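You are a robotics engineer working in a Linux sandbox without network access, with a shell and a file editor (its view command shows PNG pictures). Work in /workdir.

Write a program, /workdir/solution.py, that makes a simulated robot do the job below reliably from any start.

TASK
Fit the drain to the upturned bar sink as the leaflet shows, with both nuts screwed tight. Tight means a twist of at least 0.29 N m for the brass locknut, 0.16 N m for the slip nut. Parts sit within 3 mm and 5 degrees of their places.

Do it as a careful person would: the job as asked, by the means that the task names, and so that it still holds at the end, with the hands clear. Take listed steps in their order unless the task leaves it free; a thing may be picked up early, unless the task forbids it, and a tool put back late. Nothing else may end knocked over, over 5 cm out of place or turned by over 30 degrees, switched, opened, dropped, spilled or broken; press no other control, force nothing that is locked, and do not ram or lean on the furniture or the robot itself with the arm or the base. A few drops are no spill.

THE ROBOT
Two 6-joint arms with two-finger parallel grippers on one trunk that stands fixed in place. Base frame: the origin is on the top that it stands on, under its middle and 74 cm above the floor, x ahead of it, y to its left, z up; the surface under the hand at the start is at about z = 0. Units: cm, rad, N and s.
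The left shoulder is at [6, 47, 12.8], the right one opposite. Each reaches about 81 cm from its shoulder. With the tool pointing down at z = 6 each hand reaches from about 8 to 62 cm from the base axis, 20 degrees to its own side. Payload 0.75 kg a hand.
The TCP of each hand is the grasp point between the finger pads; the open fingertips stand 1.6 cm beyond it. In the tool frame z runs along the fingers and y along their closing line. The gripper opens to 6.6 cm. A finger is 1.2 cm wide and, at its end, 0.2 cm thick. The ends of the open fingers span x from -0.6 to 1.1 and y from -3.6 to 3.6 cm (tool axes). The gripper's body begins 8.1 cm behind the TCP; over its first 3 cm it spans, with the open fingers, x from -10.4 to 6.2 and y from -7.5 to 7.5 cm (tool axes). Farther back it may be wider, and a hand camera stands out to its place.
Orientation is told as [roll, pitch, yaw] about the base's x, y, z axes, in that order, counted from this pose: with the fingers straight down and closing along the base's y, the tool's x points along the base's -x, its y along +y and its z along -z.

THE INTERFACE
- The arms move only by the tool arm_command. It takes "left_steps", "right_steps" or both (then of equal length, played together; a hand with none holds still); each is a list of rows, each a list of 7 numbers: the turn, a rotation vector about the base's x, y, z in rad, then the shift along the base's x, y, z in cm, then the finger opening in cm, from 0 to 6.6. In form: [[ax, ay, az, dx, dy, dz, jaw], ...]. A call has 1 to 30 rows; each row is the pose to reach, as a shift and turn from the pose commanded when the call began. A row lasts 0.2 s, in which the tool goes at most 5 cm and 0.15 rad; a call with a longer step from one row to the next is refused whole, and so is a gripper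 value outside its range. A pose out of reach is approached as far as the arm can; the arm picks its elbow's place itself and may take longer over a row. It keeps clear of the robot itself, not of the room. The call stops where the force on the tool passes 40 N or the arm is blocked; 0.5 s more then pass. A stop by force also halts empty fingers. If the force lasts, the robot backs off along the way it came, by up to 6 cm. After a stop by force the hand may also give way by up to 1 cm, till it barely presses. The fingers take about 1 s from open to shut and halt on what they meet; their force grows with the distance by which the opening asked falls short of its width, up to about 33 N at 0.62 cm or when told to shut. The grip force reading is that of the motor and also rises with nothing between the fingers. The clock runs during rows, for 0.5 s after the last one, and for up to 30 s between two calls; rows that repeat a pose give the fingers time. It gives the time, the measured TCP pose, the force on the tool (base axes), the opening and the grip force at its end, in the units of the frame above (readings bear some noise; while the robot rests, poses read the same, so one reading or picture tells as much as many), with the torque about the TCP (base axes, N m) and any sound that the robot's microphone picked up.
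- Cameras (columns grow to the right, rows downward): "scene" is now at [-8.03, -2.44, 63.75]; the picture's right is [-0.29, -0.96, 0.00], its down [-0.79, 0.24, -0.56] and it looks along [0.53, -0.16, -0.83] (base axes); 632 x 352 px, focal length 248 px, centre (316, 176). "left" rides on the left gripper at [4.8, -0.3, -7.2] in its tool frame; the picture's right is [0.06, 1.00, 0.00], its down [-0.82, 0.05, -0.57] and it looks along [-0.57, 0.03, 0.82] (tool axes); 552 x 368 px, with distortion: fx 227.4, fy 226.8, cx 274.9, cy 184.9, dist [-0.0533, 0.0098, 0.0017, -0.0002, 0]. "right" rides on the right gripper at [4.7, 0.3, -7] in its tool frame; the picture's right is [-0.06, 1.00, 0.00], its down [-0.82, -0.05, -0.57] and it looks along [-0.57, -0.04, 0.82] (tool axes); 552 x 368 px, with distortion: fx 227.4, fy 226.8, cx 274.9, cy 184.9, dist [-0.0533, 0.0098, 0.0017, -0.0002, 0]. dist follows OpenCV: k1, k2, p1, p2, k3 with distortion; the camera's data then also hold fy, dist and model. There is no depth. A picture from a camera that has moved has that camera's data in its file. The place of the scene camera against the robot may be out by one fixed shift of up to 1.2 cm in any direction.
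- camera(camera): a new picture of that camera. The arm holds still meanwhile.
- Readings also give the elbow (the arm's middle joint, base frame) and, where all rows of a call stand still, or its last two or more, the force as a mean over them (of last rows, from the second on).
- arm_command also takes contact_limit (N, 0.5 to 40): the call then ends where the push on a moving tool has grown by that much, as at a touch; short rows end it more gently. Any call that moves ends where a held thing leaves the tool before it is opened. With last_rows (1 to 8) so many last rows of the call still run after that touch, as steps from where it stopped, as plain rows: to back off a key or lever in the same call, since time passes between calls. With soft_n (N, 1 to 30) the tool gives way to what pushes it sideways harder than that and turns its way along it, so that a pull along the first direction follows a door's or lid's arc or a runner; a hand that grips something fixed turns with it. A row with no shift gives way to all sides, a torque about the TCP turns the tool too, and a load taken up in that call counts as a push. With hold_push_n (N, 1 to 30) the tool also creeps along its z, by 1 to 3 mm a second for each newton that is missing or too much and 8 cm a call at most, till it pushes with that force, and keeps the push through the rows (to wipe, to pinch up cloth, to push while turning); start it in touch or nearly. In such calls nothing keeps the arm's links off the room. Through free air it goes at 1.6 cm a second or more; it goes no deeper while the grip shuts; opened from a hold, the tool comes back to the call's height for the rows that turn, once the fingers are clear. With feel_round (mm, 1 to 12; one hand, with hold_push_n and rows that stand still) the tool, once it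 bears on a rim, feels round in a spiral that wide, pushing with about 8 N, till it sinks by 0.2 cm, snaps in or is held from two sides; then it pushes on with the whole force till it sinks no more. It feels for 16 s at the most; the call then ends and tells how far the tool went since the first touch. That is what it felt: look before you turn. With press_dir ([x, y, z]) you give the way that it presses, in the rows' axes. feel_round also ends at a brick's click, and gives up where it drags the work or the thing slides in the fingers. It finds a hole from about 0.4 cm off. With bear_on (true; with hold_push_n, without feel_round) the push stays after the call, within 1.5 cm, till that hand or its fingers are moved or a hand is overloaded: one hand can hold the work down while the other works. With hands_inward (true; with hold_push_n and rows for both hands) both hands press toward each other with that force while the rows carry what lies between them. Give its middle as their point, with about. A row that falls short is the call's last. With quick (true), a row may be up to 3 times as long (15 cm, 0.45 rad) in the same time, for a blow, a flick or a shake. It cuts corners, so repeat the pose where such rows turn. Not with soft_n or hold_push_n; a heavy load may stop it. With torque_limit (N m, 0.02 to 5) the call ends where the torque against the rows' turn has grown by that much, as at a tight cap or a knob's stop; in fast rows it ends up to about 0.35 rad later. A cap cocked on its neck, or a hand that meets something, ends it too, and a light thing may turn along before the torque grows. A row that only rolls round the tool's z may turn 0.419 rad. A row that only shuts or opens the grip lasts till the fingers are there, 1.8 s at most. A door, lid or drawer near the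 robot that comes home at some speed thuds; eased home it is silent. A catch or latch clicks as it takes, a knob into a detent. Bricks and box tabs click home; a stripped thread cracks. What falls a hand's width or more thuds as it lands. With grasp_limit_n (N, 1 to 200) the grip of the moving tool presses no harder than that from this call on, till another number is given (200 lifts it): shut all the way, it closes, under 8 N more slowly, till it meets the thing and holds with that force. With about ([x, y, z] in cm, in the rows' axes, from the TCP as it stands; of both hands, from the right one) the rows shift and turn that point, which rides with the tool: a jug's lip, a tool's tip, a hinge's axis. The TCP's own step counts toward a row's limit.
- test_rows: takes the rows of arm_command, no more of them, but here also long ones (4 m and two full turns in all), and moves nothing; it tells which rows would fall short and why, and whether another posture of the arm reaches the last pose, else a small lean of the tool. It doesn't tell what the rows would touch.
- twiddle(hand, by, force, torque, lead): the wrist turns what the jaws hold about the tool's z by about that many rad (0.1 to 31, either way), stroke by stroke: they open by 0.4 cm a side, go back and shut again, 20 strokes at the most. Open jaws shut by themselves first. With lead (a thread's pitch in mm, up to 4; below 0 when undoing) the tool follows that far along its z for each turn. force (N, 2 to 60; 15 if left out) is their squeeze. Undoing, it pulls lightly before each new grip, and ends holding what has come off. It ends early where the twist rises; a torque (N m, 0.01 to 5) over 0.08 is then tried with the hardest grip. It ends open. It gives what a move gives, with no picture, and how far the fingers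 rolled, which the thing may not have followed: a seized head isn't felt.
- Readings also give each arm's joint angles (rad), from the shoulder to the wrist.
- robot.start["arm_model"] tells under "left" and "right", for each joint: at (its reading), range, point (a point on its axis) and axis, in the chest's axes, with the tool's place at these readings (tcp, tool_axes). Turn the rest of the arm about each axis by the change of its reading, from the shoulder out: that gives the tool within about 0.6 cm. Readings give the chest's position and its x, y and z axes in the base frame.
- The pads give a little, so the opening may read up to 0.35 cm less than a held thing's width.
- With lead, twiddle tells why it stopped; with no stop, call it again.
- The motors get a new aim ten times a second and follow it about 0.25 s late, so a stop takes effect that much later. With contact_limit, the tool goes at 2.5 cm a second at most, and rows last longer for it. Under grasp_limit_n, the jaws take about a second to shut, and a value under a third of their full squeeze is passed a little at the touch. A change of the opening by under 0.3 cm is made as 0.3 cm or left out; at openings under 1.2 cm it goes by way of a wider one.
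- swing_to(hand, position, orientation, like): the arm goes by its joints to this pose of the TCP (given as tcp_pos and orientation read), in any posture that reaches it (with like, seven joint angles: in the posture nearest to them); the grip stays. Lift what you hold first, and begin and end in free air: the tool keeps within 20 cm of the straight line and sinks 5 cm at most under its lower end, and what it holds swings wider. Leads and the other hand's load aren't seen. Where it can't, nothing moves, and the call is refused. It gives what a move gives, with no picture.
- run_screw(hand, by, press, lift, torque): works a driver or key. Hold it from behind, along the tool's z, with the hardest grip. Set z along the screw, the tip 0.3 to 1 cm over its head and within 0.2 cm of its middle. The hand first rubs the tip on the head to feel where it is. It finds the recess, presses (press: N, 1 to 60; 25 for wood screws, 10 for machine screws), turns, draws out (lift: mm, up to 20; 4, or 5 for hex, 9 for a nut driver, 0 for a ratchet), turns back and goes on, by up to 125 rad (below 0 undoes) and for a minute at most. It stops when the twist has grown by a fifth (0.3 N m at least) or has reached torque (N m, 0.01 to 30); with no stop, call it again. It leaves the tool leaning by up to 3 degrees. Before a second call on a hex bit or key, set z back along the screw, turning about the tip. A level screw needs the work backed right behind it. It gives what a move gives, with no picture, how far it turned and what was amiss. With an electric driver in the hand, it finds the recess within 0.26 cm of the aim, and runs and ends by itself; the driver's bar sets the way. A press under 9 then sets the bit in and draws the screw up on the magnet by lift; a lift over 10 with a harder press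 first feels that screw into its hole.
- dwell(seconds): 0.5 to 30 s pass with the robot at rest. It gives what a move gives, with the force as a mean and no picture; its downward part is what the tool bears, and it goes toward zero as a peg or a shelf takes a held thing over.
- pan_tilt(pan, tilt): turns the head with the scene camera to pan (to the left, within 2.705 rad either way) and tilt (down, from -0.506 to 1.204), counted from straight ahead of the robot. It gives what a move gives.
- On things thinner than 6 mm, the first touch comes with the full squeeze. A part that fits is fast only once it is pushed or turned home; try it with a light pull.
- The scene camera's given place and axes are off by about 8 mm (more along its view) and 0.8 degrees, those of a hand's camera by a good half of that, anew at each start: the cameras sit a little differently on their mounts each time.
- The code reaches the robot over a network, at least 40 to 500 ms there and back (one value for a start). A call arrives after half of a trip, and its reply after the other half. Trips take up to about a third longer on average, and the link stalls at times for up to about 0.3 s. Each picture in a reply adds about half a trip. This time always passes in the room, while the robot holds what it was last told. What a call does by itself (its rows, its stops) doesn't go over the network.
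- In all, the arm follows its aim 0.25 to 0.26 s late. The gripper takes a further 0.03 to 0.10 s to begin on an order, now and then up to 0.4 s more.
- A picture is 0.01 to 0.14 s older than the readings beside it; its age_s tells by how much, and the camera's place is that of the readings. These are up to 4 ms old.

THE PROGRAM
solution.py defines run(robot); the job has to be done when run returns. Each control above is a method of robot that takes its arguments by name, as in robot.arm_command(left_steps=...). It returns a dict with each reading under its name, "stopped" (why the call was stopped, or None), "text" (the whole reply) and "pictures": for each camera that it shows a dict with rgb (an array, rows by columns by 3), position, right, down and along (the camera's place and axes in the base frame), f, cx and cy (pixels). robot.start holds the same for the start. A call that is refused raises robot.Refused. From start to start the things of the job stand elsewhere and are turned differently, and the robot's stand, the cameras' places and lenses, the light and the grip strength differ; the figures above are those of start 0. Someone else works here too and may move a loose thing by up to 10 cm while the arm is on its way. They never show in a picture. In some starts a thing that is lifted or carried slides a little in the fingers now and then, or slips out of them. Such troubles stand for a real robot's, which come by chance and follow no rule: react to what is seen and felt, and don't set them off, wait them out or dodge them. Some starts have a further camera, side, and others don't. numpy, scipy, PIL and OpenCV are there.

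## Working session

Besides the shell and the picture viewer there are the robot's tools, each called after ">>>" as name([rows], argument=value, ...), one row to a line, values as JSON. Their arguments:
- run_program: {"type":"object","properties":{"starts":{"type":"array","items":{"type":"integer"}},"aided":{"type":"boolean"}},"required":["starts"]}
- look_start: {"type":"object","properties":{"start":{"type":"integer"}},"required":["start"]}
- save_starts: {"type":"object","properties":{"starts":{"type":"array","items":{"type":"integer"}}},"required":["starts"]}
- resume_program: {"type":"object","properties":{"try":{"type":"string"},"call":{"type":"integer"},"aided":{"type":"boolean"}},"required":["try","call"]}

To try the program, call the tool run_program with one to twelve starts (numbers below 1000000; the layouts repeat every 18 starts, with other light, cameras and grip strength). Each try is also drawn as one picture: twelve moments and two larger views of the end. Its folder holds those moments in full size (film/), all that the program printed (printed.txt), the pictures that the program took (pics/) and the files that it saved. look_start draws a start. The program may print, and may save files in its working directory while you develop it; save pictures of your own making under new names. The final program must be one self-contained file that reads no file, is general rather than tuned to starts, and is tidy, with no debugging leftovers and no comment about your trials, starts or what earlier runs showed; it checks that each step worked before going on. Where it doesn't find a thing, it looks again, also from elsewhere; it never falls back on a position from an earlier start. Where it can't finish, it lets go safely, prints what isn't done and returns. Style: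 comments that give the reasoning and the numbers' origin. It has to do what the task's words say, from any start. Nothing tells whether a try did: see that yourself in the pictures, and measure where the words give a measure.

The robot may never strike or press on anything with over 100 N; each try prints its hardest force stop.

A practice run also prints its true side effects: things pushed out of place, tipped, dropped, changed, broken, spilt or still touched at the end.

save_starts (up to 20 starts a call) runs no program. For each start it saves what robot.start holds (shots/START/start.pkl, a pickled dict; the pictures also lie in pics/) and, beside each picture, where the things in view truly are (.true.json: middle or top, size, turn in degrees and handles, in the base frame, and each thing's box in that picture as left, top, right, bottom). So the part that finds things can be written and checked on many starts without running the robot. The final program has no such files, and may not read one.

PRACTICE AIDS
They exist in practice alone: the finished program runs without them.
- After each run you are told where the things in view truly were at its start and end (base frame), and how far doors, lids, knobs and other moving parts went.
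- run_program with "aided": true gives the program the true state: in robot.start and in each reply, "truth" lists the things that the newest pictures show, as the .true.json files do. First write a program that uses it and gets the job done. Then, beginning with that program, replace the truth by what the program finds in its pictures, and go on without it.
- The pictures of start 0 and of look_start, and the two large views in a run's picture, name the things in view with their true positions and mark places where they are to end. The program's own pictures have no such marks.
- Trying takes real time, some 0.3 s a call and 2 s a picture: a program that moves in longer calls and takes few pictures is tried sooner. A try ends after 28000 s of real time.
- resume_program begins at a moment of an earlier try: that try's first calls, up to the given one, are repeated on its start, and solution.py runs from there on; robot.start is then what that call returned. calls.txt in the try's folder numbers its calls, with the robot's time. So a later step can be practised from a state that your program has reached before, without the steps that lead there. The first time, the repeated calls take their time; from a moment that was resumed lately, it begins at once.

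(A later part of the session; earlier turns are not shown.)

```bash
cd /workdir; cat src/c_world.py src/d_room.py
```

```text
# --------------------------------------------------------------------- world

# How much of an arm's error changes from picture to picture: the joints buzz by an encoder step.
JITTER = np.r_[[6e-4] * 6, [0] * 12, [7e-4] * 3, [0.015] * 3]


class Mark:
    """A shape at one place, for as long as nobody moves it.  It stands upright unless it has fallen."""

    def __init__(self, shape, place, doubt, turn=None):
        self.shape, self.doubt, self.there = shape, np.array(doubt, float), True
        self.first, self.place = np.array(place, float), np.array(place, float)
        self.fallen, self.turn = turn is not None, np.eye(3) if turn is None else turn

    @property
    def frame(self):
        return pose(self.turn, self.place)

    @property
    def top(self):
        return carry(self.frame, self.shape.hull)[:, 2].max()

    @property
    def drum(self):
        """The upright drum round it, as an obstacle."""
        middle = carry(self.frame, self.shape.middle)
        return block(middle, self.top, length((carry(self.frame, self.shape.hull) - middle)[:, :2]).max())


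class World:
    """All sightings, and the arms' errors and the marks' places that explain them best."""

    def __init__(self, arms):
        self.arms, self.views, self.marks = arms, [], []
        self.start = {arm: np.zeros(len(DOUBT)) for arm in arms}
        self.doubt = {arm: np.diag(DOUBT**2) for arm in arms}
        self.adjust()

    def seat_camera(self, views):
        arm = views[0].arm
        mount = slice(CAM_TURN.start, CAM_SHIFT.stop)
        self.start[arm][mount], self.doubt[arm][mount, mount] = measure_mount(views)
        arm.error[mount] = self.start[arm][mount]

    def add(self, shape, place, doubt, turn=None):
        """Note a shape's new place.  Its old mark still serves the older pictures."""
        self.remove(shape)
        self.marks.append(Mark(shape, place, doubt, turn))
        self.spread = block_diag(self.spread, np.diag(np.square(doubt)))
        return self.marks[-1]

    def remove(self, shape):
        for mark in self.marks:
            mark.there &= mark.shape is not shape

    @property
    def things(self):
        return {mark.shape: mark for mark in self.marks if mark.there}

    def motions(self, view):
        """How each of the arm's errors turns and shifts the camera, in base axes."""
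        arm, stand = view.arm, view.arm.stand()
        tool, places, axes = arm.chain(arm.true_angles(view.angles))
        tool, places, axes = stand @ tool, carry(stand, places), axes @ stand[:3, :3].T
        camera, own = tool @ arm.mount, tool[:3, :3].T
        turns, shifts = np.zeros((2, len(DOUBT), 3))
        turns[OFFSET], shifts[OFFSET] = axes, np.cross(places, axes)
        levers = arm.levers(view.angles)[:, None]
        turns[FLEX], shifts[FLEX] = levers * turns[OFFSET], levers * shifts[OFFSET]
        shifts[STAND] = np.eye(3)
        turns[TIP], shifts[TIP] = np.eye(3), np.cross(places[0], np.eye(3))
        turns[CAM_TURN], shifts[CAM_TURN] = own, np.cross(camera[:3, 3], own)
        shifts[CAM_SHIFT] = own
        return camera, turns, shifts

    def slopes(self, view, motions, mark, frame):
        """How a sighting's five numbers change with all the unknowns, and with one picture's jitter."""
        camera, turns, shifts = motions
        tilts = np.cross(Z, turns) @ camera[:3, :3] @ frame[:3, :3]
        own = np.c_[-(np.cross(turns, mark.place + mark.shape.middle) + shifts) @ camera[:3, :3],
                    -tilts[:, 1], tilts[:, 0]].T
        whole = np.zeros((5, len(self.arms) * len(DOUBT) + 3 * len(self.marks)))
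        first = self.arms.index(view.arm) * len(DOUBT)
        whole[:, first:first + len(DOUBT)] = own
        first = len(self.arms) * len(DOUBT) + 3 * self.marks.index(mark)
        whole[:3, first:first + 3] = camera[:3, :3].T
        return whole, own * JITTER

    def adjust(self, leniencies=(12, 12)):
        """Least squares; a sighting counts half once its squared error is that many variances."""
        for leniency in leniencies:
            firmness = np.linalg.inv(block_diag(*[self.doubt[arm] for arm in self.arms],
                                                *[np.diag(mark.doubt**2) for mark in self.marks]))
            pull = firmness @ np.concatenate([arm.error - self.start[arm] for arm in self.arms]
                                             + [mark.place - mark.first for mark in self.marks])
            for view in self.views:
                if not view.sightings:
                    continue
                motions = self.motions(view)
                misses, slopes, jitters, spreads = [], [], [], []
                for mark, sighting in view.sightings.items():
                    miss = difference(sighting.frame, inverse(motions[0]) @ mark.frame, mark.shape)
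                    slope, jitter = self.slopes(view, motions, mark, sighting.frame)
                    spread = sighting.spread + jitter @ jitter.T
                    sighting.strain = miss @ np.linalg.solve(spread, miss)
                    misses.append(miss), slopes.append(slope), jitters.append(jitter)
                    spreads.append(sighting.spread + spread * sighting.strain / leniency)
                slopes, jitters = np.vstack(slopes), np.vstack(jitters)
                weighted = np.linalg.solve(block_diag(*spreads) + jitters @ jitters.T, slopes)
                firmness += slopes.T @ weighted
                pull += weighted.T @ np.concatenate(misses)
            self.spread = np.linalg.inv(firmness)
            steps = np.split(-self.spread @ pull, np.cumsum([len(DOUBT)] * len(self.arms)))
            for arm, step in zip(self.arms, steps):
                arm.error += step
            for mark, step in zip(self.marks, steps[-1].reshape(-1, 3)):
                mark.place += step

    def screen(self, view):
        """Tell a view which things may hide others from it."""
        to_camera = inverse(view.camera)
        view.blockers = [(shape, to_camera @ mark.frame) for shape, mark in self.things.items()]
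        view.blockers += [(BOWL, frame) for shape, frame in view.blockers if shape is STRAINER]

    def sight(self, view, mark):
        """Find a mark in a picture, round about where it should show.  Gives a Sighting, or None."""
        motions = self.motions(view)
        guess = inverse(motions[0]) @ mark.frame
        middle = carry(guess, mark.shape.middle)
        if length(middle) > 65 or middle[2] < 0.5 * length(middle):
            return None
        slope, jitter = self.slopes(view, motions, mark, guess)
        # The arm's model leaves about a millimetre unexplained.
        spread = slope @ self.spread @ slope.T + jitter @ jitter.T + np.diag([0.08**2] * 3 + [0.005**2] * 2)
        reach = min(2.5 * np.sqrt(np.linalg.eigvalsh(spread[:3, :3])[-1]), 2.5)
        sighting = view.find(mark.shape, guess, reach, 0.02 + np.sqrt(spread[3, 3] + spread[4, 4]))
        if sighting is None:
            return None
        miss = difference(sighting.frame, guess, mark.shape)
        return sighting if miss @ np.linalg.solve(spread + sighting.spread, miss) < 40 else None

    def sight_all(self, view):
        """Only what stands upright serves to calibrate, since only its tilt is known."""
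        view.sightings = {mark: sighting for mark in self.things.values()
                          if not mark.fallen and (sighting := self.sight(view, mark))}

    def local_place(self, view, mark):
        """A mark's place for work from this picture's pose: what the picture itself shows counts most."""
        if mark not in view.sightings:
            return mark.place.copy()
        sighting, turn = view.sightings[mark], view.camera[:3, :3]
        seen = carry(view.camera @ sighting.frame, mark.shape.middle) - mark.shape.middle
        doubt = np.diag([0.12, 0.12, 0.08])**2
        return mark.place + doubt @ np.linalg.solve(doubt + turn @ sighting.spread[:3, :3] @ turn.T, seen - mark.place)


# ---------------------------------------------------------------------- room

def block(place, top, rounding, half=(0, 0), yaw=0.0):
    """An upright obstacle: a box with round corners, or with no straight sides a drum."""
    return np.r_[place[:2], top, rounding, half, yaw]


def distance(points, blocks):
    """From each point to the nearest block; below 0 inside one."""
    x, y, top, rounding, long, wide, yaw = np.transpose(blocks)
    dx, dy = points[:, :1] - x, points[:, 1:2] - y
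    along = np.abs(dx * np.cos(yaw) + dy * np.sin(yaw)) - long
    across = np.abs(dy * np.cos(yaw) - dx * np.sin(yaw)) - wide

    def beyond(first, second):
        return np.hypot(np.maximum(first, 0), np.maximum(second, 0)) + np.minimum(np.maximum(first, second), 0)
    return beyond(beyond(along, across) - rounding, points[:, 2:] - top).min(1)


def sink_blocks(place, yaw):
    """The rim, the cleats that hold it, and the bowl."""
    return [block(place, 0.6, 0.3, (13.1, 14.5), yaw), block(place, 2.1, 0, (5, 17.3), yaw),
            block(place, 11.5, 2, (8.3, 10), yaw)]


def rack_blocks(place, yaw):
    """The bar on which a ring lies, and its two feet."""
    foot = spin(Z * yaw) @ X * 4.5
    return [block(place, 1.6, 0, (6.7, 1.7), yaw)] + [block(place + side * foot, 1.6, 0, (0.8, 3), yaw) for side in (-1, 1)]


# The arms' feet and turrets, and the foot and pole of the head.
OWN_BLOCKS = [block((6, side * 47), top, radius) for side in (-1, 1) for top, radius in ((1.6, 10.5), (17, 7.2))] \
    + [block((0, 0), 3, 4.8), block((-1, 0), 70, 3)]
# The gripper's body with its camera, as a box with its empty corners cut off.
BODY = np.array([(x, side * y, z) for z in (-8.1, -11.1) for side in (-1, 1)
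                 for x, y in ((-10.4, 0), (-10.4, 3.5), (-7, 5.5), (-4, 7.5), (0, 7.5), (4, 7.5), (6.2, 3.5), (6.2, 0))]
                + [(x, y, -6.6) for x in (3, 6.8) for y in (-2.3, 2.3)] + [(x, 0, -8.1) for x in (-7, -3.5, 0)])
TIP_DEPTH = 1.61


def hand_points(opening):
    """Points on the hand's outside, in tool axes.  The fingers thicken from their tips up."""
    return np.array([(x, side * min(opening / 2 + y, 7.5), TIP_DEPTH - up) for up in (0, 1, 2.5, 4.5, 7) for side in (-1, 1)
                     for x in (-0.6 - 0.28 * up, 1.1 + 0.15 * up) for y in (0, 0.3 + 0.43 * up)] + list(BODY))


def elbow_room(arm, tool, hand, blocks):
    """How near the hand and the forearm (4 cm round their middle line) come to any block."""
    joints = arm.chain(arm.unchain(tool))[1]
    spine = np.vstack([carry(tool, [-13 * Z, -17 * Z]), np.linspace(joints[4], joints[2], 7)])
    return min(distance(carry(tool, hand), blocks).min(), distance(spine, blocks).min() - 4)


def raised(arm, tool, height):
    """The pose lifted to a height; drawn in or out, and the fingers let hang, as far as the arm needs for that."""
    lifted = moved(tool, Z * max(height - tool[2, 3], 0))
    wrist = (carry(lifted, -LINKS[5]) - arm.shoulder) * [1, 1, 0]
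    way, plumb = wrist / length(wrist) * np.sign(30 - length(wrist)), np.cross(Z, tool[:3, 2])
    choices = (pose(spin(plumb * share) @ lifted[:3, :3], lifted[:3, 3] + way * step)
               for step in range(22) for share in (0, 0.5, 1))
    return next((each for each in choices if arm.ease(each) > 0.28), lifted)


def leeway(arm, route, hand, blocks):
    """The share, up to 1, that a route keeps of 0.15 rad from the joints' ends and 2.5 cm from all things."""
    tools = [arm.tool_at(angles) for first, last in zip(route, route[1:]) for angles in arm.line(first, last)[::2]]
    return min(min(1, arm.ease(tool) / 0.15, elbow_room(arm, tool, hand, blocks) / 2.5) for tool in tools)


# -------------------------------------------------------------------- grasps

# Over the top of a part: where a held part waits, and where the fingertips wait for a look.
HOVER, STAND_OFF = 2.0, 3.5
# The middle of the pads' width, in tool x.
PINCH_X = 0.25
YAWS = np.arange(-np.pi, np.pi, np.pi / 18)


class Task:
    """How a part is held, and where it goes.

    pinch is the point between the pads in the part's axes, and sunk how far the
    fingertips pass it, though never below floor; the pads meet it at width, with
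    force.  Then come heights of the part's underside over the strainer's top: at
    entry it starts to slide onto base, at loose the fingers let go, and at rest it
    stays.  A nut has a thread too: (pitch, its height when home, the twist asked).
    """

    def __init__(self, shape, pinch, sunk, floor, width, force, base, entry, loose, rest, thread=None):
        self.shape, self.pinch, self.sunk, self.floor = shape, np.array(pinch, float), sunk, floor
        self.width, self.force, self.base, self.thread = width, force, base, thread
        self.entry, self.loose, self.rest = entry, loose, rest
        self.by_wall = self.pinch[1] > 0
        self.opening = min(width + 1.4, OPEN)

    def held(self, lean, side, rest):
        """The part's pose in tool axes, for a hand that leans so."""
        turn = heading(0, lean)
        tool = pose(turn, self.pinch * [1, side, 1] - turn @ [PINCH_X, 0, TIP_DEPTH - self.sunk])
        lowest = carry(tool, [(-0.6, 0, TIP_DEPTH), (1, 0, TIP_DEPTH)])[:, 2].min()
        # A hand that would come too low goes back along its fingers.
        short = max(max(self.floor, 0.03 - rest) - lowest, 0)
        return inverse(moved(tool, -turn[:, 2] * short / np.cos(lean)))


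# In the leaflet's order.  The rings are wider than the jaws open, so they are taken by their wall,
# and let go where the inner finger still clears the strainer's neck.
TASKS = (Task(GASKET, (0, 5, 0.2), 0.55, -1, 1.2, 12, STRAINER, 0, -3.4, -8.8),
         Task(RING, (0, 5, 0.1), 0.55, -1, 1.2, 12, STRAINER, 0, -3.4, -8.4),
         Task(CUP, (0, 0, 4.7), 0.6, 4.05, 5.7, 20, STRAINER, 0, -8.0, -8.2),
         Task(LOCKNUT, (0, 0, 0.55), 0.6, 0, 5.95, 20, STRAINER, 0, -2.1, -2.28, (0.175, -3.0, 0.29)),
         Task(WASHER, (0, 0, 0.82), 0.35, 0.2, 4.1, 8, STRAINER, 0, -0.45, -0.7),
         Task(TAILPIECE, (0, 0, 4), 1.2, 0, 3.8, 15, WASHER, 0.95, 0.3, 0.27),
         Task(SLIP_NUT, (0, 0, 0.9), 0.6, 0.1, 5.4, 15, TAILPIECE, 8.25, 0.1, -0.06, (0.215, -0.75, 0.16)))


def tool_for(held, place, yaw):
    """The tool's pose that has a held part upright at a place."""
    return pose(spin(Z * yaw), place) @ inverse(held)


def reach_cost(ease):
    """Near its ends an arm steers badly."""
    return np.inf if ease < 0.17 else 10 * max(0.55 - ease, 0)**2


def best_yaw(arm, held, places):
    """The cost and the yaw with which an arm best brings a held part to all these places."""
    outward = np.arctan2(*(places[0] - arm.shoulder)[1::-1])
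    return min((reach_cost(min(arm.ease(tool_for(held, place, outward + yaw)) for place in places)) + 0.1 * yaw**2,
                outward + yaw) for yaw in YAWS[::2])


def backed(tool, height):
    """The pose drawn back along the fingers till their tips are at a height."""
    return moved(tool, tool[:3, 2] * (height - carry(tool, TIP_DEPTH * Z)[2]) / tool[2, 2])


def grasp_on(frame, held, yaw):
    return frame @ tool_for(held, 0 * Z, yaw)


def plan_grasps(arms, task, mark, strainer, blocks):
    """Ways to take a part that also let it be put on, the best first: (cost, arm, held, yaw, opening).

    The sink lies at the edge of both arms' reach, so the hand mostly has to lean
    there; since the part must stay upright, it is picked with that same lean.
    """
    place, hand, plans = mark.place, hand_points(task.opening), []
    ends = [strainer + Z * (task.entry + HOVER), strainer + Z * task.loose]
    # Beyond the sink stands the leaflet, leaning back: the hand reaches past a part there as little as it can.
    limit = max(place[0] + 3, strainer[0] + 12)
    # Likewise sideways past the arms' feet, where a wall may be.
    side_limit = max(abs(place[1]) + 3, 56)
    for arm in (arm for arm in arms if length((place - arm.shoulder)[:2]) < 75):
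        # Over the sink, the forearm would pass too near what is already fitted.
        crossing = 3.0 * ((place[1] - strainer[1]) * arm.shoulder[1] < 0)
        # A pipe that lies on its side is taken nearly across, and then set up by a hand that is nearly level.
        for lean in np.arange(-0.5, 0.81 + 0.3 * tilt(mark.frame), 0.1):
            for side in (-1, 1) if task.by_wall else (1,):
                held = task.held(lean, side, place[2])
                base = crossing + best_yaw(arm, held, ends)[0]
                for yaw in YAWS if base < np.inf else ():
                    tool = grasp_on(mark.frame, held, yaw)
                    points = carry(tool, hand)
                    cost = base + 3 * (np.pi - tilt(tool))**2 + reach_cost(arm.ease(tool))
                    if cost < np.inf and points[:, 2].min() > -0.1:
                        cost += 0.08 * max((points[:, 0] - 0.3 * points[:, 2]).max() - limit, 0)**2
                        cost += 0.03 * max(np.abs(points[:, 1]).max() - side_limit, 0)**2
                        plans.append((cost + 0.03 * arm.unchain(tool)[5]**2, arm, held, yaw))
    ranked = []
    for cost, arm, held, yaw in sorted(plans, key=lambda plan: plan[0]):
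        if len(ranked) > 5 and cost > sorted(plan[0] for plan in ranked)[3]:
            break
        grasp = grasp_on(mark.frame, held, yaw)
        look = backed(grasp, mark.top + STAND_OFF)
        high = raised(arm, look, strainer[2] + 8)
        tools = [grasp, look, between(look, high, 0.3), between(look, high, 0.6), high]
        room = np.array([elbow_room(arm, tool, hand, blocks) for tool in tools])
        # In a tight corner the jaws open less.
        opening = task.opening if room[0] > 0.7 else task.width + 0.8
        room[0] = elbow_room(arm, grasp, hand_points(opening), blocks)
        # The hand is steered to a millimetre at the part, but only to a centimetre on its way.
        if room[0] > 0.15 and room[1:].min() > 1 and min(arm.ease(tool) for tool in tools) > 0.15:
            cost += 4 * (np.maximum(1 - room / [3, 4, 4, 4, 4], 0)**2).sum() + 8 * max(0.7 - room[0], 0) + task.opening - opening
            ranked.append((cost, arm, held, yaw, opening))
    return sorted(ranked, key=lambda plan: plan[0])
```

```bash
cd /workdir; cat src/e_cell.py; cat dev/hooks.py dev/t30.py
```

```text
# ------------------------------------------------------------------ workplace

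# Poses (x, y, z, azimuth, lean) for the left hand, mirrored for the right: high above
# everything, and turned so that between them they show all of that arm's side.
SURVEY = ((27, 42, 32, 0, 0.1), (27, 44, 28, 1.2, 0.1), (38, 36, 31, 0, 0.3), (42, 16, 32, -0.8, 0.3),
          (28, 12, 33, -1.2, 0.45), (30, 24, 30, -1.2, 0.1), (17, 21, 29, -2.6, 0.1), (27, 38, 30, -2.6, -0.15),
          (26, 44, 27, -2.2, -0.15), (26, 38, 31, -1.0, -0.15))
PARK = (31, 43, 34, 0, 0.1)


def station(arm, x, y, z, azimuth, lean):
    sign = np.sign(arm.shoulder[1])
    return pose(heading(sign * azimuth, lean), (x, sign * y, z))


def bearing(arm, point):
    return np.arctan2(*(point - arm.shoulder)[1::-1])


def aimed_at(point, azimuth, lean, away):
    """The tool's pose that shows a point so many cm from the camera, clear of the fingers."""
    turn = heading(azimuth, lean)
    return pose(turn, point - turn @ [4.75 - away * np.sin(0.3), 0, away * np.cos(0.3) - 7.15])


def spots(shape):
    """Where a shape may stand: the sink between the arms, a part anywhere within their reach."""
    if shape is STRAINER:
        return lattice(np.arange(12, 48, 0.3), np.arange(-24, 24, 0.3), 0)
    return lattice(np.arange(-8, 70, 0.5), np.arange(-68, 68, 0.5), 0)


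class Workplace:
    """The arms and what is known of the table: finding things, and getting about among them."""

    def __init__(self, robot):
        self.robot = robot
        self.arms = [Arm(robot, side) for side in ("left", "right")]
        self.world = World(self.arms)
        self.fixtures = []
        self.load = None

    @property
    def strainer(self):
        return self.world.things[STRAINER].place

    def snap(self, arm):
        view = View(arm, self.robot.camera(camera=arm.side)["pictures"][arm.side])
        self.world.views.append(view)
        return view

    def look(self, arm, learn=True):
        """Take a picture, find in it what should be there, and learn from that."""
        for old in self.world.views:
            old.forget()
        view = self.snap(arm)
        view.prepare()
        self.world.screen(view)
        if self.load:
            view.blockers.append((self.load.shape, inverse(arm.mount) @ self.load.held))
        if learn:
            self.world.sight_all(view)
            self.world.adjust()
        return view

    def survey(self):
        """Look over the table with both hands; find everything, and calibrate the arms on it."""
        for arm in self.arms:
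            arm.go(station(arm, *PARK))
            arm.find_aim()
        for arm in self.arms:
            views = []
            for each in SURVEY:
                arm.go(station(arm, *each))
                views.append(self.snap(arm))
            arm.go(station(arm, *PARK))
            self.world.seat_camera(views)
        self.make_out(self.world.views)

    def make_out(self, views):
        for view in views:
            view.prepare()
        self.gather(views)
        self.world.adjust((1e4, 1e3, 100, 30, 12, 12))
        for _ in range(2):
            for view in views:
                self.world.screen(view)
                self.world.sight_all(view)
            self.world.adjust((30, 12, 12))
        for shape, mark in self.world.things.items():
            if not any(mark in view.sightings for view in views):
                self.world.remove(shape)
        things = self.world.things
        if STRAINER not in things:
            raise Trouble("the sink's strainer is not to be seen")
        self.add_fixture(views, things[STRAINER], sink_blocks, 0, np.arange(12, 21))
        for shape in (GASKET, RING):
            if shape in things:
                self.add_fixture(views, things[shape], rack_blocks, 1.3, (2.2, 3, 3.7, 6.3))

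    def vacant(self, shape, place):
        """Whether no known thing stands where a shape is thought to be."""
        return all(length((place - mark.place)[:2]) > 0.75 * (shape.radius + other.radius)
                   for other, mark in self.world.things.items())

    def gather(self, views):
        """Mark each shape where the pictures agree best; before calibration they differ by up to 5 cm.

        The clearest case goes first, so that one white part is not taken for the other.
        """
        cases = []
        for shape in (STRAINER,) + PARTS:
            found = sorted(((view, sighting, (view.camera @ sighting.frame)[:3, 3]) for view in views
                            for sighting in view.search(shape, spots(shape), pose(place=Z * shape.rest))
                            if sighting.merit > 0.07),
                           key=lambda each: each[1].merit)
            for _, _, place in found:
                group = {view: (sighting, at) for view, sighting, at in found if length((at - place)[:2]) < 5}
                # An outline of the wrong size fits only at the wrong height.
                evidence = sum(sighting.merit**2 / (1 + ((at[2] - shape.rest) / 3)**4) for sighting, at in group.values())
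                # The strainer has no colour to go by, and scores about a third as high.
                cases.append((evidence * (1 if shape.colour else 3), shape, group))
        for evidence, shape, group in sorted(cases, key=lambda case: -case[0]):
            place = np.r_[np.median([at[:2] for _, at in group.values()], 0), shape.rest]
            if evidence > 0.08 and shape not in self.world.things and self.vacant(shape, place):
                note("gather", shape.name, evidence, place)
                mark = self.world.add(shape, place, (10, 10, 0.5 if shape is STRAINER else 0.02))
                for view, (sighting, _) in group.items():
                    view.sightings[mark] = sighting

    def add_fixture(self, views, mark, blocks_at, height, radii):
        """Note the fixture under a mark, turned so that its blocks cover just what is not bare table."""
        points = np.r_[mark.place[:2], height] + np.vstack([revolve((radius, 0), YAWS) for radius in radii])
        covered = np.zeros(len(points))
        for view in views:
            own = carry(inverse(view.camera), points)
            covered += view.in_sight(own) * (0.5 - sample(view.colours["table"], view.project(own)))
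        yaw = max(np.arange(0, np.pi, np.pi / 36),
                  key=lambda yaw: covered @ np.clip(0.5 - distance(points, blocks_at(mark.place, yaw)), 0, 1))
        self.fixtures.append((blocks_at, mark, yaw))

    def viewpoint(self, arm, point, turn, lean, away):
        """A pose that shows a point, leaning this much and so far away, or as little more as reach and room need."""
        hand, blocks = hand_points(OPEN), self.blocks()
        tools = (aimed_at(point, bearing(arm, point) + turn, each, away + more)
                 for each in np.arange(lean, 1.2, 0.05) for more in (0, 1.5, 3))
        return next((tool for tool in tools if arm.ease(tool) > 0.3 and elbow_room(arm, tool, hand, blocks) > 2), None)

    def study_strainer(self, arm):
        """Close pictures of the strainer from several sides: they calibrate the arm just where it must be exact."""
        mark, seen = self.world.things[STRAINER], 0
        for turn, lean, away in ((0.6, 0.5, 15), (0, 0.15, 17), (-0.6, 0.5, 15), (0, 0.85, 15)):
            tool = self.viewpoint(arm, self.strainer, turn, lean, away)
            if tool is not None:
                self.travel(arm, tool)
                seen += mark in self.look(arm).sightings
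        note("study", arm.side, seen)
        if not seen:
            raise Trouble(f"the {arm.side} hand cannot make out the strainer")

    def hunt(self, shape, near):
        """Find a part that is not where it was: first from the poses that best show that place, then from all."""
        self.world.remove(shape)

        def remoteness(arm, tool):
            own = carry(inverse(tool @ arm.mount), near)
            return length(own / length(own) - [0, -0.25, 0.97]) + 0.02 * length(own)
        stations = [(arm, station(arm, *each)) for arm in self.arms for each in SURVEY]
        for arm, tool in sorted(stations, key=lambda each: remoteness(*each)):
            arm.jaw = OPEN
            self.travel(arm, tool)
            if self.spot(self.look(arm), shape):
                return
        raise Trouble(f"the {shape.name} is nowhere to be seen")

    def spot(self, view, shape):
        """Mark a part if this picture shows it anywhere on the table, upright or fallen over."""
        found = []
        for sighting in (each for stance in shape.stances() for each in view.search(shape, spots(shape), stance)):
            frame = view.camera @ sighting.frame
            fallen = tilt(frame) > 0.06 + 2 * np.sqrt(np.trace(sighting.spread[3:, 3:]))
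            if not fallen:
                frame = pose(place=carry(frame, shape.middle) - shape.middle)
            # From afar its depth is good to 1.8 cm: it is moved along the line of sight till it lies on table or rack.
            lowest, sight = carry(frame, shape.hull)[:, 2].min(), frame[:3, 3] - view.camera[:3, 3]
            rise = min(-lowest, shape.rest * (not fallen) - lowest, key=abs)
            if abs(rise) < 1.8 and self.vacant(shape, frame[:3, 3]):
                found.append((sighting.merit * (0.7 if fallen else 1), sighting, fallen, moved(frame, sight * rise / sight[2])))
        merit, sighting, fallen, frame = max(found, key=lambda each: each[0], default=(0, None, False, None))
        note("spot", shape.name, [(round(float(each[0]), 2), bool(each[2]), each[3][:3, 3], each[3][:3, 2]) for each in sorted(found, key=lambda each: -each[0])[:4]])
        debug_view(view, [(shape, sighting.frame)] if sighting else [])
        if merit < 0.2:
            return False
        mark = self.world.add(shape, frame[:3, 3], (2, 2, 0.02), frame[:3, :3] if fallen else None)
        if not fallen:
            view.sightings[mark] = sighting
            self.world.adjust()
        return True

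    def blocks(self, but=None):
        return OWN_BLOCKS + [each for blocks_at, mark, yaw in self.fixtures for each in blocks_at(mark.place, yaw)] \
            + [mark.drum for shape, mark in self.world.things.items() if shape is not but]

    @property
    def summit(self):
        """The height of the highest thing on the table."""
        return max(each[2] for each in self.blocks()[len(OWN_BLOCKS):])

    def travel(self, arm, goal):
        """Up over everything, across, and down; the other arm makes way first."""
        for other in self.arms:
            if other is not arm:
                self.park(other)
        self.fly(arm, goal)

    def park(self, arm):
        if length(arm.tool[:3, 3] - station(arm, *PARK)[:3, 3]) > 3:
            self.fly(arm, station(arm, *PARK))

    def fly(self, arm, goal):
        # The fingertips, and whatever hangs below them, pass 3 cm over the summit.
        height = self.summit + 5 + (0.8 * self.load.shape.top if self.load else 0)
        if not arm.sure and arm.go(raised(arm, arm.tool_at(arm.aimed), height + 2)):
            arm.find_aim()
        first, last = raised(arm, arm.tool_at(arm.aimed), height), raised(arm, goal, height)
        hand, blocks = hand_points(arm.jaw), self.blocks()
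        if self.load:
            hand = np.vstack([hand, carry(self.load.held, self.load.shape.hull[::2])])
        routes = [[first, last]]
        if leeway(arm, routes[0], hand, blocks) < 1:
            routes += [[first, raised(arm, station(arm, *each), height), last] for each in (PARK,) + SURVEY[2:7]]
        if not arm.go(*max(routes, key=lambda route: leeway(arm, route, hand, blocks) - 0.05 * len(route)), goal):
            raise Mishap(f"the {arm.side} arm was stopped on its way ({arm.reply['stopped']})")

# ------------------------------------------------------------------ dev hooks
import pickle,time,os,sys,traceback
np.set_printoptions(precision=3,suppress=True,linewidth=200)
T0=time.time(); NPIC=[0]; ROBOT=[None]
LOG=[None]
def log(*a):
    if LOG[0] is None: LOG[0]=sys.stdout if os.environ.get('OFFLINE') else open('log.txt','w')
    print(*a,file=LOG[0],flush=True)
def note(*a): log('  [c%d %ds]'%(ROBOT[0].calls,time.time()-T0),*[round(float(x),3) if isinstance(x,(float,np.floating)) else x for x in a])
def debug_view(view,items):
    im=cv2.resize(np.clip(255*(np.clip(view.image[:,:,::-1],0,255)/255.)**0.8,0,255).astype(np.uint8),None,fx=2,fy=2,interpolation=cv2.INTER_CUBIC)
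    for shape,fr in items:
        for u in view.project(view.template(shape,fr,5)[0]): cv2.circle(im,tuple(int(a) for a in np.round((u+.5)*2-.5)),1,(0,255,0),-1)
    cv2.imwrite('dbg_%03d.jpg'%ROBOT[0].calls,im[::-1,::-1])
class Counted:
    def __init__(s,r,calls): s.r=r; s.calls=calls; s.start=r.start; s.Refused=r.Refused; s.truth={}; s.seen(r.start)
    def seen(s,reply):
        for t in reply.get('truth') or []:
            o=s.truth.get(t['name'])
            if o and (np.linalg.norm(np.subtract(o['centre'],t['centre']))>0.8 or abs(o['tilt']-t['tilt'])>2): log('      truth c%d'%s.calls,t['name'],t['centre'],t['tilt'])
            elif o: continue
            s.truth[t['name']]=t
    def __getattr__(s,n):
        f=getattr(s.r,n)
        def g(**k):
            s.calls+=1; reply=f(**k); s.seen(reply)
            if reply.get('stopped') or 'out of reach' in reply.get('text',''): note('STOPPED',n,reply.get('stopped'),reply['text'][:300].replace('\n',' | '))
            return reply
        return g
NAMED={k:v for k,v in list(globals().items()) if isinstance(v,Shape) or isinstance(v,type) and v.__module__==Shape.__module__ or k in ('sink_blocks','rack_blocks')}
NAMED.update({'task%d'%i:t for i,t in enumerate(TASKS)})
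class P(pickle.Pickler):
    def persistent_id(s,o):
        if o is ROBOT[0]: return 'robot'
        if isinstance(o,(Shape,type,Task,type(sink_blocks))):
            for k,v in NAMED.items():
                if v is o: return k
class U(pickle.Unpickler):
    def persistent_load(s,k): return ROBOT[0] if k=='robot' else NAMED[k]
def save(job,tag):
    for v in job.world.views: v.forget()
    for a in job.arms: a.reply={k:v for k,v in a.reply.items() if k!='pictures'}
    with open('ck_%s.pkl'%tag,'wb') as f: P(f).dump((job,ROBOT[0].calls))
    note('CHECKPOINT',tag)
def begin(robot,path=None):
    ROBOT[0]=Counted(robot,0)
    if path is None: return Job(ROBOT[0])
    job,ROBOT[0].calls=U(open('/workdir/runs/'+path,'rb')).load()
    for m in job.world.marks:
        if not hasattr(m,'turn'): m.turn,m.fallen=np.eye(3),False
    if not hasattr(job,'picks'): job.picks,job.puts=Counter(),Counter()
    return job
def report(job):
    for sh,m in job.world.things.items(): note(sh.name,m.place,sum(m in v.sightings for v in job.world.views))
def report(job):
    for sh,m in job.world.things.items(): note(sh.name,m.place,sum(m in v.sightings for v in job.world.views))
def work(job,first=0,screwed=True):
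    try:
        for k,task in list(enumerate(TASKS))[first:]:
            if k>first or screwed:
                persist(job.fit,task); save(job,'%d'%(k+1))
            if task.thread: persist(job.screw,task); save(job,'%ds'%(k+1))
        print('ALL DONE'); note('ALL DONE')
    except Trouble as t:
        print('TROUBLE',t); note('TROUBLE',t); save(job,'trouble')
    job.finish()
__name__='m'
exec(open('/workdir/dev/t25.py').read())
os.makedirs('tmp/held',exist_ok=True)
for run in sys.argv[2:]:
    job=load(run+'/ck_0.pkl')
    for c,b,task,lean,first in held_cases(run):
        if task.shape.name not in sys.argv[1] and sys.argv[1]!='all': continue
        sh=task.shape
        v=offline_view(job,b,task.width-0.15); v.blockers=[e for e in v.blockers if e[0] is STRAINER]; M=v.arm.mount
        if sh is SLIP_NUT: v.blockers.append((TAILPIECE,inverse(v.camera)@pose(place=job.strainer+0.27*Z)))
        if first:
            opts=[task.held(lean,s,sh.rest) for s in (-1,1)]
            fs=[v.find_held(sh,h) for h in opts]; k=max((0,1),key=lambda k: fs[k].quality if fs[k] else 0); grip=held=opts[k]
        a=v.find_held(sh,held)
        if a is None: print(run[-2:],c,sh.name,'None'); continue
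        d=difference(held,M@a.frame,sh); st=stray(held,M@a.frame,sh); held=M@a.frame
        if st>(0.6 if first else 0.35) or a.quality<0.55 or np.abs(difference(grip,held,sh)[3:]).max()>0.055:
            print(run[-2:],c,sh.name[-6:],'first' if first else '     ','q %.2f sh %.2f'%(a.quality,a.share),d.round(2),difference(grip,held,sh).round(2),flush=True)
            im=v.image[:,:,::-1].astype(np.uint8).copy(); im=cv2.resize(im,None,fx=1.5,fy=1.5)
            for u in v.project(v.template(sh,a.frame,5)[0]): cv2.circle(im,tuple(int(x) for x in np.round((u+.5)*1.5-.5)),1,(0,255,0),-1)
            cv2.imwrite('tmp/held/%s_%d.jpg'%(run[-2:],c),im[::-1,::-1])
```

```bash
cd /workdir; cat src/f_job.py
```

```text
# ----------------------------------------------------------------------- job

GOES = 7


class Load:
    """A part in a hand: its pose in the tool's axes, and the pose that it was taken from."""

    def __init__(self, arm, task, held, origin):
        self.arm, self.task, self.shape, self.held, self.origin = arm, task, task.shape, held, origin

    @property
    def frame(self):
        return self.arm.tool @ self.held

    @property
    def pinched(self):
        """Whether the jaws stand at the part's width; the pads give by up to 0.35 cm, and nuts have corners."""
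        return -0.6 < self.arm.reading("opening") - self.task.width < 0.4


class Wrench:
    """A hand astride a nut, which it turns about the nut's upright axis; a growing roll screws it down."""

    def __init__(self, arm, place):
        self.arm, self.place, self.roll, self.lean = arm, place.copy(), 0.0, 0.0
        self.sweep, self.brisk = 1.5, 0.4
        # A hand that cannot stand upright here leans, and then the whole arm has to swing round the nut.
        while self.lean < 0.6 and min(arm.ease(self.tool(roll, self.lean)) for roll in (-self.sweep, self.sweep)) < 0.24:
            self.lean, self.sweep, self.brisk = self.lean + 0.05, 1.0, 0.13

    def tool(self, roll, lean, lift=0.0):
        turn = heading(bearing(self.arm, self.place) - roll, lean)
        return pose(turn, self.place + Z * (0.35 + lift) - turn[:, 2] * TIP_DEPTH)

    def way_in(self, clear):
        """Poses that bring the open fingers from a clear height to the nut: leaning, which reaches farther."""
        above = self.tool(0, max(self.lean, 0.5), 1.6)
        return [backed(above, clear), above, self.tool(0, max(self.lean, 0.15), 1.4), self.tool(0, self.lean)]

    def leave(self, clear):
        for tool in self.way_in(clear)[-2::-1]:
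            self.arm.nudge(tool, stride=1.0)

    def turn(self, roll, step):
        rolls = np.linspace(self.roll, roll, int(np.ceil(abs(roll - self.roll) / step)) + 1)
        through = self.arm.play([self.arm.centred(self.tool(each, self.lean)) for each in rolls])
        self.roll = roll if through else spin_of(self.tool(0, self.lean)[:3, :3] @ self.arm.tool[:3, :3].T)[2]
        note("turn", self.roll, "lag", self.arm.aimed[5] - self.arm.angles[5], self.arm.reading("wrist_torque"), self.arm.reading("contact_force"), self.arm.tool[:3, 3] - self.tool(self.roll, self.lean)[:3, 3], self.arm.reading("opening"))

    def tighten(self, twist):
        """Turn in short steps for the rest of a stroke.  Tells whether the nut came to bear the twist."""
        # The wrist's own friction is up to 0.1 N m of the reading, and single readings chatter.
        least, borne, step = twist + 0.15, 0, 0.15
        while self.roll < self.sweep + 0.3 * (borne > 0):
            self.turn(self.roll + step, 0.05)
            torque = self.arm.reading("wrist_torque")[2]
            borne = borne + 1 if torque > least else 0
            if borne == 4:
                return True
            # Shorter steps once the nut bites, and next to none when it bears half as much again.
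            step = 0.15 if torque < 0.22 else 0.05 if torque < 1.5 * least else 0.004
        return False


def persist(step, *arguments):
    """Do a step; after a mishap, have another go from how things then stand."""
    for attempt in range(GOES):
        try:
            return step(*arguments)
        except Mishap as mishap:
            note("MISHAP", mishap)
            if attempt == GOES - 1:
                raise Trouble(f"{mishap}, and {GOES} goes have not helped") from None
            print(f"Going at it again: {mishap}.")


class Job(Workplace):
    def __init__(self, robot):
        super().__init__(robot)
        self.last_seen, self.picks, self.puts = {}, Counter(), Counter()

    def prepare(self):
        self.survey()
        for arm in self.arms[::-1]:
            persist(self.study_strainer, arm)
        # Nothing is put on before all the parts are known to be there.
        for shape in PARTS:
            if shape not in self.world.things:
                persist(self.hunt, shape, self.strainer * [1, 1, 0])

    def fit(self, task):
        """Bring one part to its place."""
        if self.load and not self.load.pinched:
            self.lose()
        if not self.load:
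            self.pick(task)
        arm = self.load.arm
        self.put()
        if not persist(self.confirm, arm, task, task.rest):
            self.world.remove(task.shape)
            raise Mishap(f"the {task.shape.name} is not on the strainer")

    def lose(self):
        self.last_seen[self.load.shape] = self.load.frame[:3, 3] * [1, 1, 0]
        self.load = None

    def sight_part(self, view, mark):
        """A part's pose by a close picture, or None if it is not there as marked."""
        if not mark.fallen:
            return pose(place=self.world.local_place(view, mark)) if mark in view.sightings else None
        # From afar, the two ends of a fallen part are easily taken for one another.
        ends = [mark.frame] + [nudged(mark.frame, mark.shape, [0, 0, 0, np.pi, 0])] * (mark.shape is TAILPIECE)
        found = [view.find_tipped(mark.shape, inverse(view.camera) @ end, 1.5) for end in ends]
        note("ends", [each and (each.quality, (view.camera @ each.frame)[:3, 2]) for each in found])
        best = max(filter(None, found), key=lambda sighting: sighting.quality, default=None)
        if best and best is not found[0]:
            frame = view.camera @ best.frame
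            self.world.add(mark.shape, frame[:3, 3], mark.doubt, frame[:3, :3])
            raise Mishap(f"the {mark.shape.name} lies the other way round")
        return view.camera @ best.frame if best else None

    def pick(self, task):
        shape = task.shape
        if shape not in self.world.things:
            self.hunt(shape, self.last_seen[shape])
        mark = self.world.things[shape]
        plans = plan_grasps(self.arms, task, mark, self.strainer, self.blocks(but=shape))
        if not plans:
            raise Trouble(f"no hand can take the {shape.name} where it lies")
        # A grasp that has failed twice gives way to the next best.
        cost, arm, held, yaw, arm.jaw = plans[self.picks[shape] // 2 % len(plans)]
        self.picks[shape] += 1
        note("plan", shape.name, mark.place, arm.side, cost, np.arctan2(*inverse(held)[::2, 2] * [1, -1]), yaw, arm.jaw, mark.fallen)
        opening, clear = arm.jaw, mark.top + STAND_OFF
        self.travel(arm, backed(grasp_on(mark.frame, held, yaw), clear))
        view = self.look(arm)
        self.last_seen[shape] = mark.place.copy()
        frame = self.sight_part(view, mark)
        if frame is None or mark.fallen:
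            debug_view(view, [(shape, inverse(view.camera) @ (mark.frame if frame is None else frame))])
        if frame is None:
            self.world.remove(shape)
            self.spot(view, shape)
            raise Mishap(f"the {shape.name} is not where it was")
        grasp = grasp_on(frame, held, yaw)
        for tool, sideways, upward in ((backed(grasp, mark.top + 0.7), 0.07, 0.3), (grasp, 0.1, 0.1)):
            arm.nudge(tool)
            miss = arm.settle(tool, sideways, upward)
            if length(miss[:2]) > 0.3 or abs(miss[2]) > upward + 0.25:
                note("miss", miss)
                arm.go(backed(grasp, clear), stride=1.5)
                arm.sure = False
                raise Mishap(f"the fingers did not get down to the {shape.name}")
        arm.set_jaw(0, task.force)
        note("grip", shape.name, miss, arm.tool[:3, 3] - grasp[:3, 3], arm.reading("opening"), arm.reading("grasp_force"))
        self.world.remove(shape)
        load = Load(arm, task, held, frame)
        if not load.pinched:
            arm.set_jaw(opening)
            arm.go(backed(grasp, clear), stride=1.5)
            raise Mishap(f"the fingers missed the {shape.name}")
        self.load = load
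        # Straight up if the arm can, since that is the way that brushes against nothing.
        lifted = moved(grasp, Z * (backed(grasp, clear) - grasp)[2, 3])
        arm.go(lifted if arm.ease(lifted) > 0.17 else backed(grasp, clear), stride=1.5)
        self.check_load(self.look(arm))

    def check_load(self, view):
        """Measure how the part sits in the fingers now.  Gives how far it has slid, in cm."""
        load, mount = self.load, self.load.arm.mount
        if not load.pinched:
            debug_view(view, [])
            raise Mishap(f"the {load.shape.name} slipped out of the fingers")
        sighting = view.find_held(load.shape, load.held)
        debug_view(view, [(load.shape, sighting.frame if sighting else inverse(mount) @ load.held)])
        # Where the strainer hides the part, the jaws alone vouch for it.
        if sighting is None:
            note("held not seen")
            return 0.0
        before, load.held = load.held, mount @ sighting.frame
        note("held", difference(before, load.held, load.shape), sighting.quality)
        return stray(before, load.held, load.shape)

    def put(self):
        load = self.load
        arm, task = load.arm, load.task
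        base = self.world.things[task.base]
        axis = base.place

        def over(height):
            return tool_for(load.held, np.r_[axis[:2], self.strainer[2] + height], yaw)

        def plan_yaw():
            cost, yaw = best_yaw(arm, load.held, [self.strainer + Z * (task.entry + HOVER), self.strainer + Z * task.loose])
            if cost == np.inf:
                self.set_down()
                raise Mishap(f"the {task.shape.name} has turned too far in the fingers")
            return yaw
        yaw = plan_yaw()
        # First to one side, where the camera sees past the part to what it goes on.
        hover, aside = over(task.entry + HOVER), 0 if task.by_wall else task.shape.radius + 2.5
        self.travel(arm, max((moved(hover, hover[:3, 1] * side * aside) for side in (-1, 1)), key=arm.ease))
        view = self.look(arm)
        if self.check_load(view) > 0.3:
            yaw = plan_yaw()
        axis = self.world.local_place(view, base)
        note("axis", axis, base.place, base in view.sightings)
        # If the part has not gone on where the pictures say, try a little way round about.
        self.puts[task.shape] += 1
        axis = axis + 0.12 * (self.puts[task.shape] > 2) * spin(Z * 2.1 * self.puts[task.shape]) @ X
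        arm.nudge(over(task.entry + HOVER), stride=1.0)
        for _ in range(3):
            arm.nudge(over(task.entry + 0.6))
            note("over", arm.settle(over(task.entry + 0.6), upward=0.2))
            if self.check_load(self.look(arm, learn=False)) < 0.15:
                break
        if not self.lower(over):
            arm.nudge(over(task.entry + HOVER))
            raise Mishap(f"the {task.shape.name} would not slide on")
        arm.set_jaw(task.width + 0.6 if task.by_wall else task.opening)
        self.load = None
        self.last_seen[task.shape] = axis * [1, 1, 0]
        self.world.add(task.shape, self.strainer + Z * task.rest, (0.3, 0.3, 0.3))
        # Out along the fingers till they are over everything; straight up where one of them is inside a ring.
        tool, clear = arm.tool, self.summit + 2
        arm.nudge(moved(tool, Z * (backed(tool, clear) - tool)[2, 3]) if task.by_wall else backed(tool, clear))

    def lower(self, over):
        """Slide the held part down its axis in short steps.  Tells whether a picture shows it all the way on."""
        arm, task = self.load.arm, self.load.task
        top = task.entry + 0.6
        for height in np.linspace(top, task.loose, int(np.ceil((top - task.loose) / 0.8)) + 1)[1:]:
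            # Where it catches, it is rocked a little to each side.
            for rock in (0 * X, X, Y, -X, -Y):
                arm.nudge(moved(over(height), 0.15 * rock))
                miss = arm.settle(moved(over(height), 0.15 * rock), sideways=0.12, upward=0.25, goes=3)
                note("down", height, miss, arm.reading("contact_force"))
                if not self.load.pinched:
                    raise Mishap(f"the {task.shape.name} slipped out of the fingers")
                if miss[2] < 0.29:
                    break
            else:
                return False
        for _ in range(3):
            self.check_load(self.look(arm, learn=False))
            frame = self.load.frame
            miss = frame[:3, 3] - (over(task.loose) @ self.load.held)[:3, 3]
            note("let go?", miss, tilt(frame))
            if length(miss[:2]) < 0.3 and miss[2] < 0.3 and tilt(frame) < 0.07:
                return True
            arm.nudge(over(task.loose))
            arm.settle(over(task.loose), sideways=0.12, upward=0.25, goes=3)
        return False

    def set_down(self):
        """Put the held part back as it lay."""
        load, arm = self.load, self.load.arm
        tools = [moved(grasp_on(load.origin, load.held, yaw), 0.1 * Z) for yaw in YAWS]
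        hand, blocks = hand_points(load.task.opening), self.blocks()
        tool = max(tools, key=lambda tool: min(arm.ease(tool) / 0.3, elbow_room(arm, tool, hand, blocks),
                                               carry(tool, hand)[:, 2].min() + 1))
        self.travel(arm, moved(tool, Z * STAND_OFF))
        arm.nudge(tool)
        arm.settle(tool, goes=3)
        arm.set_jaw(load.task.opening)
        self.lose()
        arm.go(backed(tool, load.origin[2, 3] + load.shape.top + STAND_OFF), stride=1.5)

    def confirm(self, arm, task, height):
        """Tells whether a part shows on the sink; Trouble if it does, but from no side at its height and level."""
        shape, mark, seen = task.shape, self.world.things[task.shape], False
        for turn, lean in ((0, 0.3), (0.5, 0.3), (-0.5, 0.3), (0, 0.7)):
            point = mark.place + Z * (shape.top if shape.top > 3 else 0)
            tool = self.viewpoint(arm, point, turn, lean, 22 if shape.radius > 5 else 15)
            if tool is None:
                continue
            arm.jaw = OPEN
            self.travel(arm, tool)
            view = self.look(arm)
            sighting = view.sightings.get(mark) or view.find_tipped(shape, inverse(view.camera) @ mark.frame, 0.9)
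            debug_view(view, [(shape, sighting.frame if sighting else inverse(view.camera) @ mark.frame)])
            if sighting is None:
                note("seat: not seen")
                continue
            frame, seen = view.camera @ sighting.frame, True
            miss = frame[:3, 3] - self.strainer - Z * height
            note("seat", shape.name, miss, tilt(frame), sighting.quality, mark in view.sightings)
            # The task's 3 mm and 5 degrees; sideways the strainer itself keeps a part that is down within 1.5 mm.
            if length(miss[:2]) < 0.35 and abs(miss[2]) < 0.27 and tilt(frame) < 0.07:
                return True
        if seen:
            raise Trouble(f"the {shape.name} does not sit in its place")
        return False

    def screw(self, task):
        """Run a nut down its thread stroke by stroke, then tighten it."""
        shape, mark = task.shape, self.world.things[task.shape]
        pitch, home, twist = task.thread
        # The nearer arm; of two that are about as near, the one that is already there.
        arm = min(self.arms, key=lambda each: length(each.shoulder - mark.place) + 0.02 * length(each.tool[:3, 3] - mark.place))
        wrench, clear = Wrench(arm, mark.place), self.summit + 2.5
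        note("screw", arm.side, wrench.lean, arm.ease(wrench.tool(wrench.sweep, wrench.lean)))
        arm.jaw = OPEN
        self.travel(arm, wrench.way_in(clear)[0])
        wrench.place = self.world.local_place(self.look(arm), mark)
        for tool in wrench.way_in(clear)[1:]:
            arm.nudge(tool)
            miss = arm.settle(tool, goes=3)
            note("in", miss)
        if length(miss) > 0.4:
            wrench.leave(clear)
            raise Mishap(f"the fingers did not get astride the {shape.name}")
        heights, tight = [], False
        # It ends when the nut is tight, or when four strokes have not brought it down by one stroke's worth.
        while not tight and (len(heights) < 5 or heights[-5] - heights[-1] > pitch * wrench.sweep / np.pi):
            wrench.turn(-wrench.sweep, wrench.brisk)
            view = self.look(arm, learn=False)
            sighting = view.find(shape, inverse(view.camera) @ pose(place=wrench.place), 0.3)
            if sighting:
                wrench.place[2] = (view.camera @ sighting.frame)[2, 3]
                note("nut", (view.camera @ sighting.frame)[:3, 3] - self.strainer, tilt(view.camera @ sighting.frame), sighting.quality)
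            heights.append(max(wrench.place[2] - self.strainer[2], home - 0.2))
            # Briskly and with a light grip while the seat is surely some way off: the picture is good to 0.04 cm.
            free = min((heights[-1] - home - 0.06) / pitch * 2 * np.pi, 2 * wrench.sweep)
            if free > 0.5:
                arm.set_jaw(0, 12)
                wrench.turn(free - wrench.sweep, wrench.brisk)
            if wrench.roll < wrench.sweep - 0.2:
                arm.set_jaw(0)
                tight = wrench.tighten(twist)
            wrench.place[2] -= pitch * (wrench.roll + wrench.sweep) / (2 * np.pi)
            arm.set_jaw(OPEN)
        wrench.turn(0, wrench.brisk)
        wrench.leave(clear)
        self.world.add(shape, wrench.place, (0.3, 0.3, 0.3))
        if not tight:
            raise Mishap(f"the {shape.name} turns without coming tight")
        if not persist(self.confirm, arm, task, home):
            raise Trouble(f"the {shape.name} is not to be seen on its thread")

    def finish(self):
        """Let go of anything still held, and take both hands clear."""
        try:
            if self.load and self.load.pinched:
                self.set_down()
            self.load = None
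            for arm in self.arms:
                arm.jaw = OPEN
                self.park(arm)
        except (Trouble, self.robot.Refused) as trouble:
            print(f"The hands may not be clear: {trouble}.")
```

```bash
cd /workdir; cat dev/t25.py dev/ld.py; ls runs | tail -30; nproc
```

```text
exec(open('/workdir/dev/ld.py').read())
import re
def held_cases(run):
    cams=[int(l.split()[0]) for l in open(f'/workdir/runs/{run}/calls.txt') if 'camera' in l]; P=pics(run,1); assert len(P)==len(cams),(len(P),len(cams))
    task=None
    for l in open(f'/workdir/runs/{run}/'+('log.txt' if run>'018' else 'printed.txt')):
        m=re.match(r'  \[c(\d+) \d+s\] plan (.*) \[.*\] (left|right) \S+ (\S+) (\S+)',l)
        if m: task=[t for t in TASKS if t.shape.name==m[2]][0]; lean=float(m[4]); first=True
        m=re.match(r'  \[c(\d+) \d+s\] held',l)
        if m: yield int(m[1]),P[cams.index(int(m[1]))],task,lean,first; first=False
if __name__=='__main__':
  for run in sys.argv[2:]:
    job=load(run+'/ck_0.pkl')
    for c,b,task,lean,first in held_cases(run):
        if task.shape.name not in sys.argv[1]: continue
        v=offline_view(job,b,task.width-0.15); v.blockers=[e for e in v.blockers if e[0] is STRAINER]; M=v.arm.mount
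        if task.shape is SLIP_NUT: v.blockers.append((TAILPIECE,inverse(v.camera)@pose(place=job.strainer+0.27*Z)))
        if first:
            opts=[task.held(lean,s,task.shape.rest) for s in (-1,1)]
            fs=[v.find(task.shape,inverse(M)@h,0.9,0.12,0.3) for h in opts]; k=max((0,1),key=lambda k: fs[k].quality if fs[k] else 0); held=opts[k]
        a=v.find(task.shape,inverse(M)@held,0.9,0.12,0.4); t=v.find_tipped(task.shape,inverse(M)@held,0.9,0.17)
        f=lambda s: 'None' if s is None else 'q %.2f sh %.2f sd %.3f %s'%(s.quality,s.share,np.sqrt(s.spread[3,3]+s.spread[4,4]),difference(held,M@s.frame,task.shape).round(2))
        print(run[-2:],c,task.shape.name[-6:],f(a),'' if t and a and abs(t.quality-a.quality)<1e-9 else '  | '+f(t))
        if first and a: held=M@a.frame
import os; os.environ['OFFLINE']='1'
import pickle,sys,time,glob,json
for f in sorted(glob.glob('/workdir/src/[a-f]_*.py'))+['/workdir/dev/hooks.py']: exec(compile(open(f).read(),f,'exec'))
class Rb: pass
r=Rb(); r.start=pickle.load(open('/workdir/shots/0/start.pkl','rb')); r.Refused=Exception
def load(path): return begin(r,path)
def offline_view(job,base,opening=6.6):
    pic=json.load(open(base+'.json')); pic['rgb']=cv2.imread(base+'.png')[:,:,::-1]
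    arm=job.arms[base.endswith('right')]; tool=told_pose(pic)@inverse(squared_up(np.mean(arm.told_mounts,0)))
    arm.reply=dict(arm.reply); arm.reply[arm.side+'_tcp_pos']=tool[:3,3]; arm.reply[arm.side+'_opening']=opening
    arm.reply[arm.side+'_orientation']=Rotation.from_matrix(tool[:3,:3]@heading(0).T).as_euler('xyz')
    v=View(arm,pic); v.prepare(); job.world.screen(v); return v
def pics(run,first=0): return [f[:-4] for f in sorted(glob.glob(f'/workdir/runs/{run}/pics/*.png')) if int(f.split('/')[-1][:3])>=first and 'scene' not in f]
009_start2
010_start6
011_start6
012_start6
013_start6
014_start6
015_start10
015_start21
016_start20
016_start26
016_start35
016_start39
017_start36
017_start37
017_start38
017_start40
017_start41
017_start43
017_start45
017_start47
017_start48
017_start49
017_start50
017_start51
019_start56
019_start58
019_start61
019_start65
019_start67
019_start68
2
```

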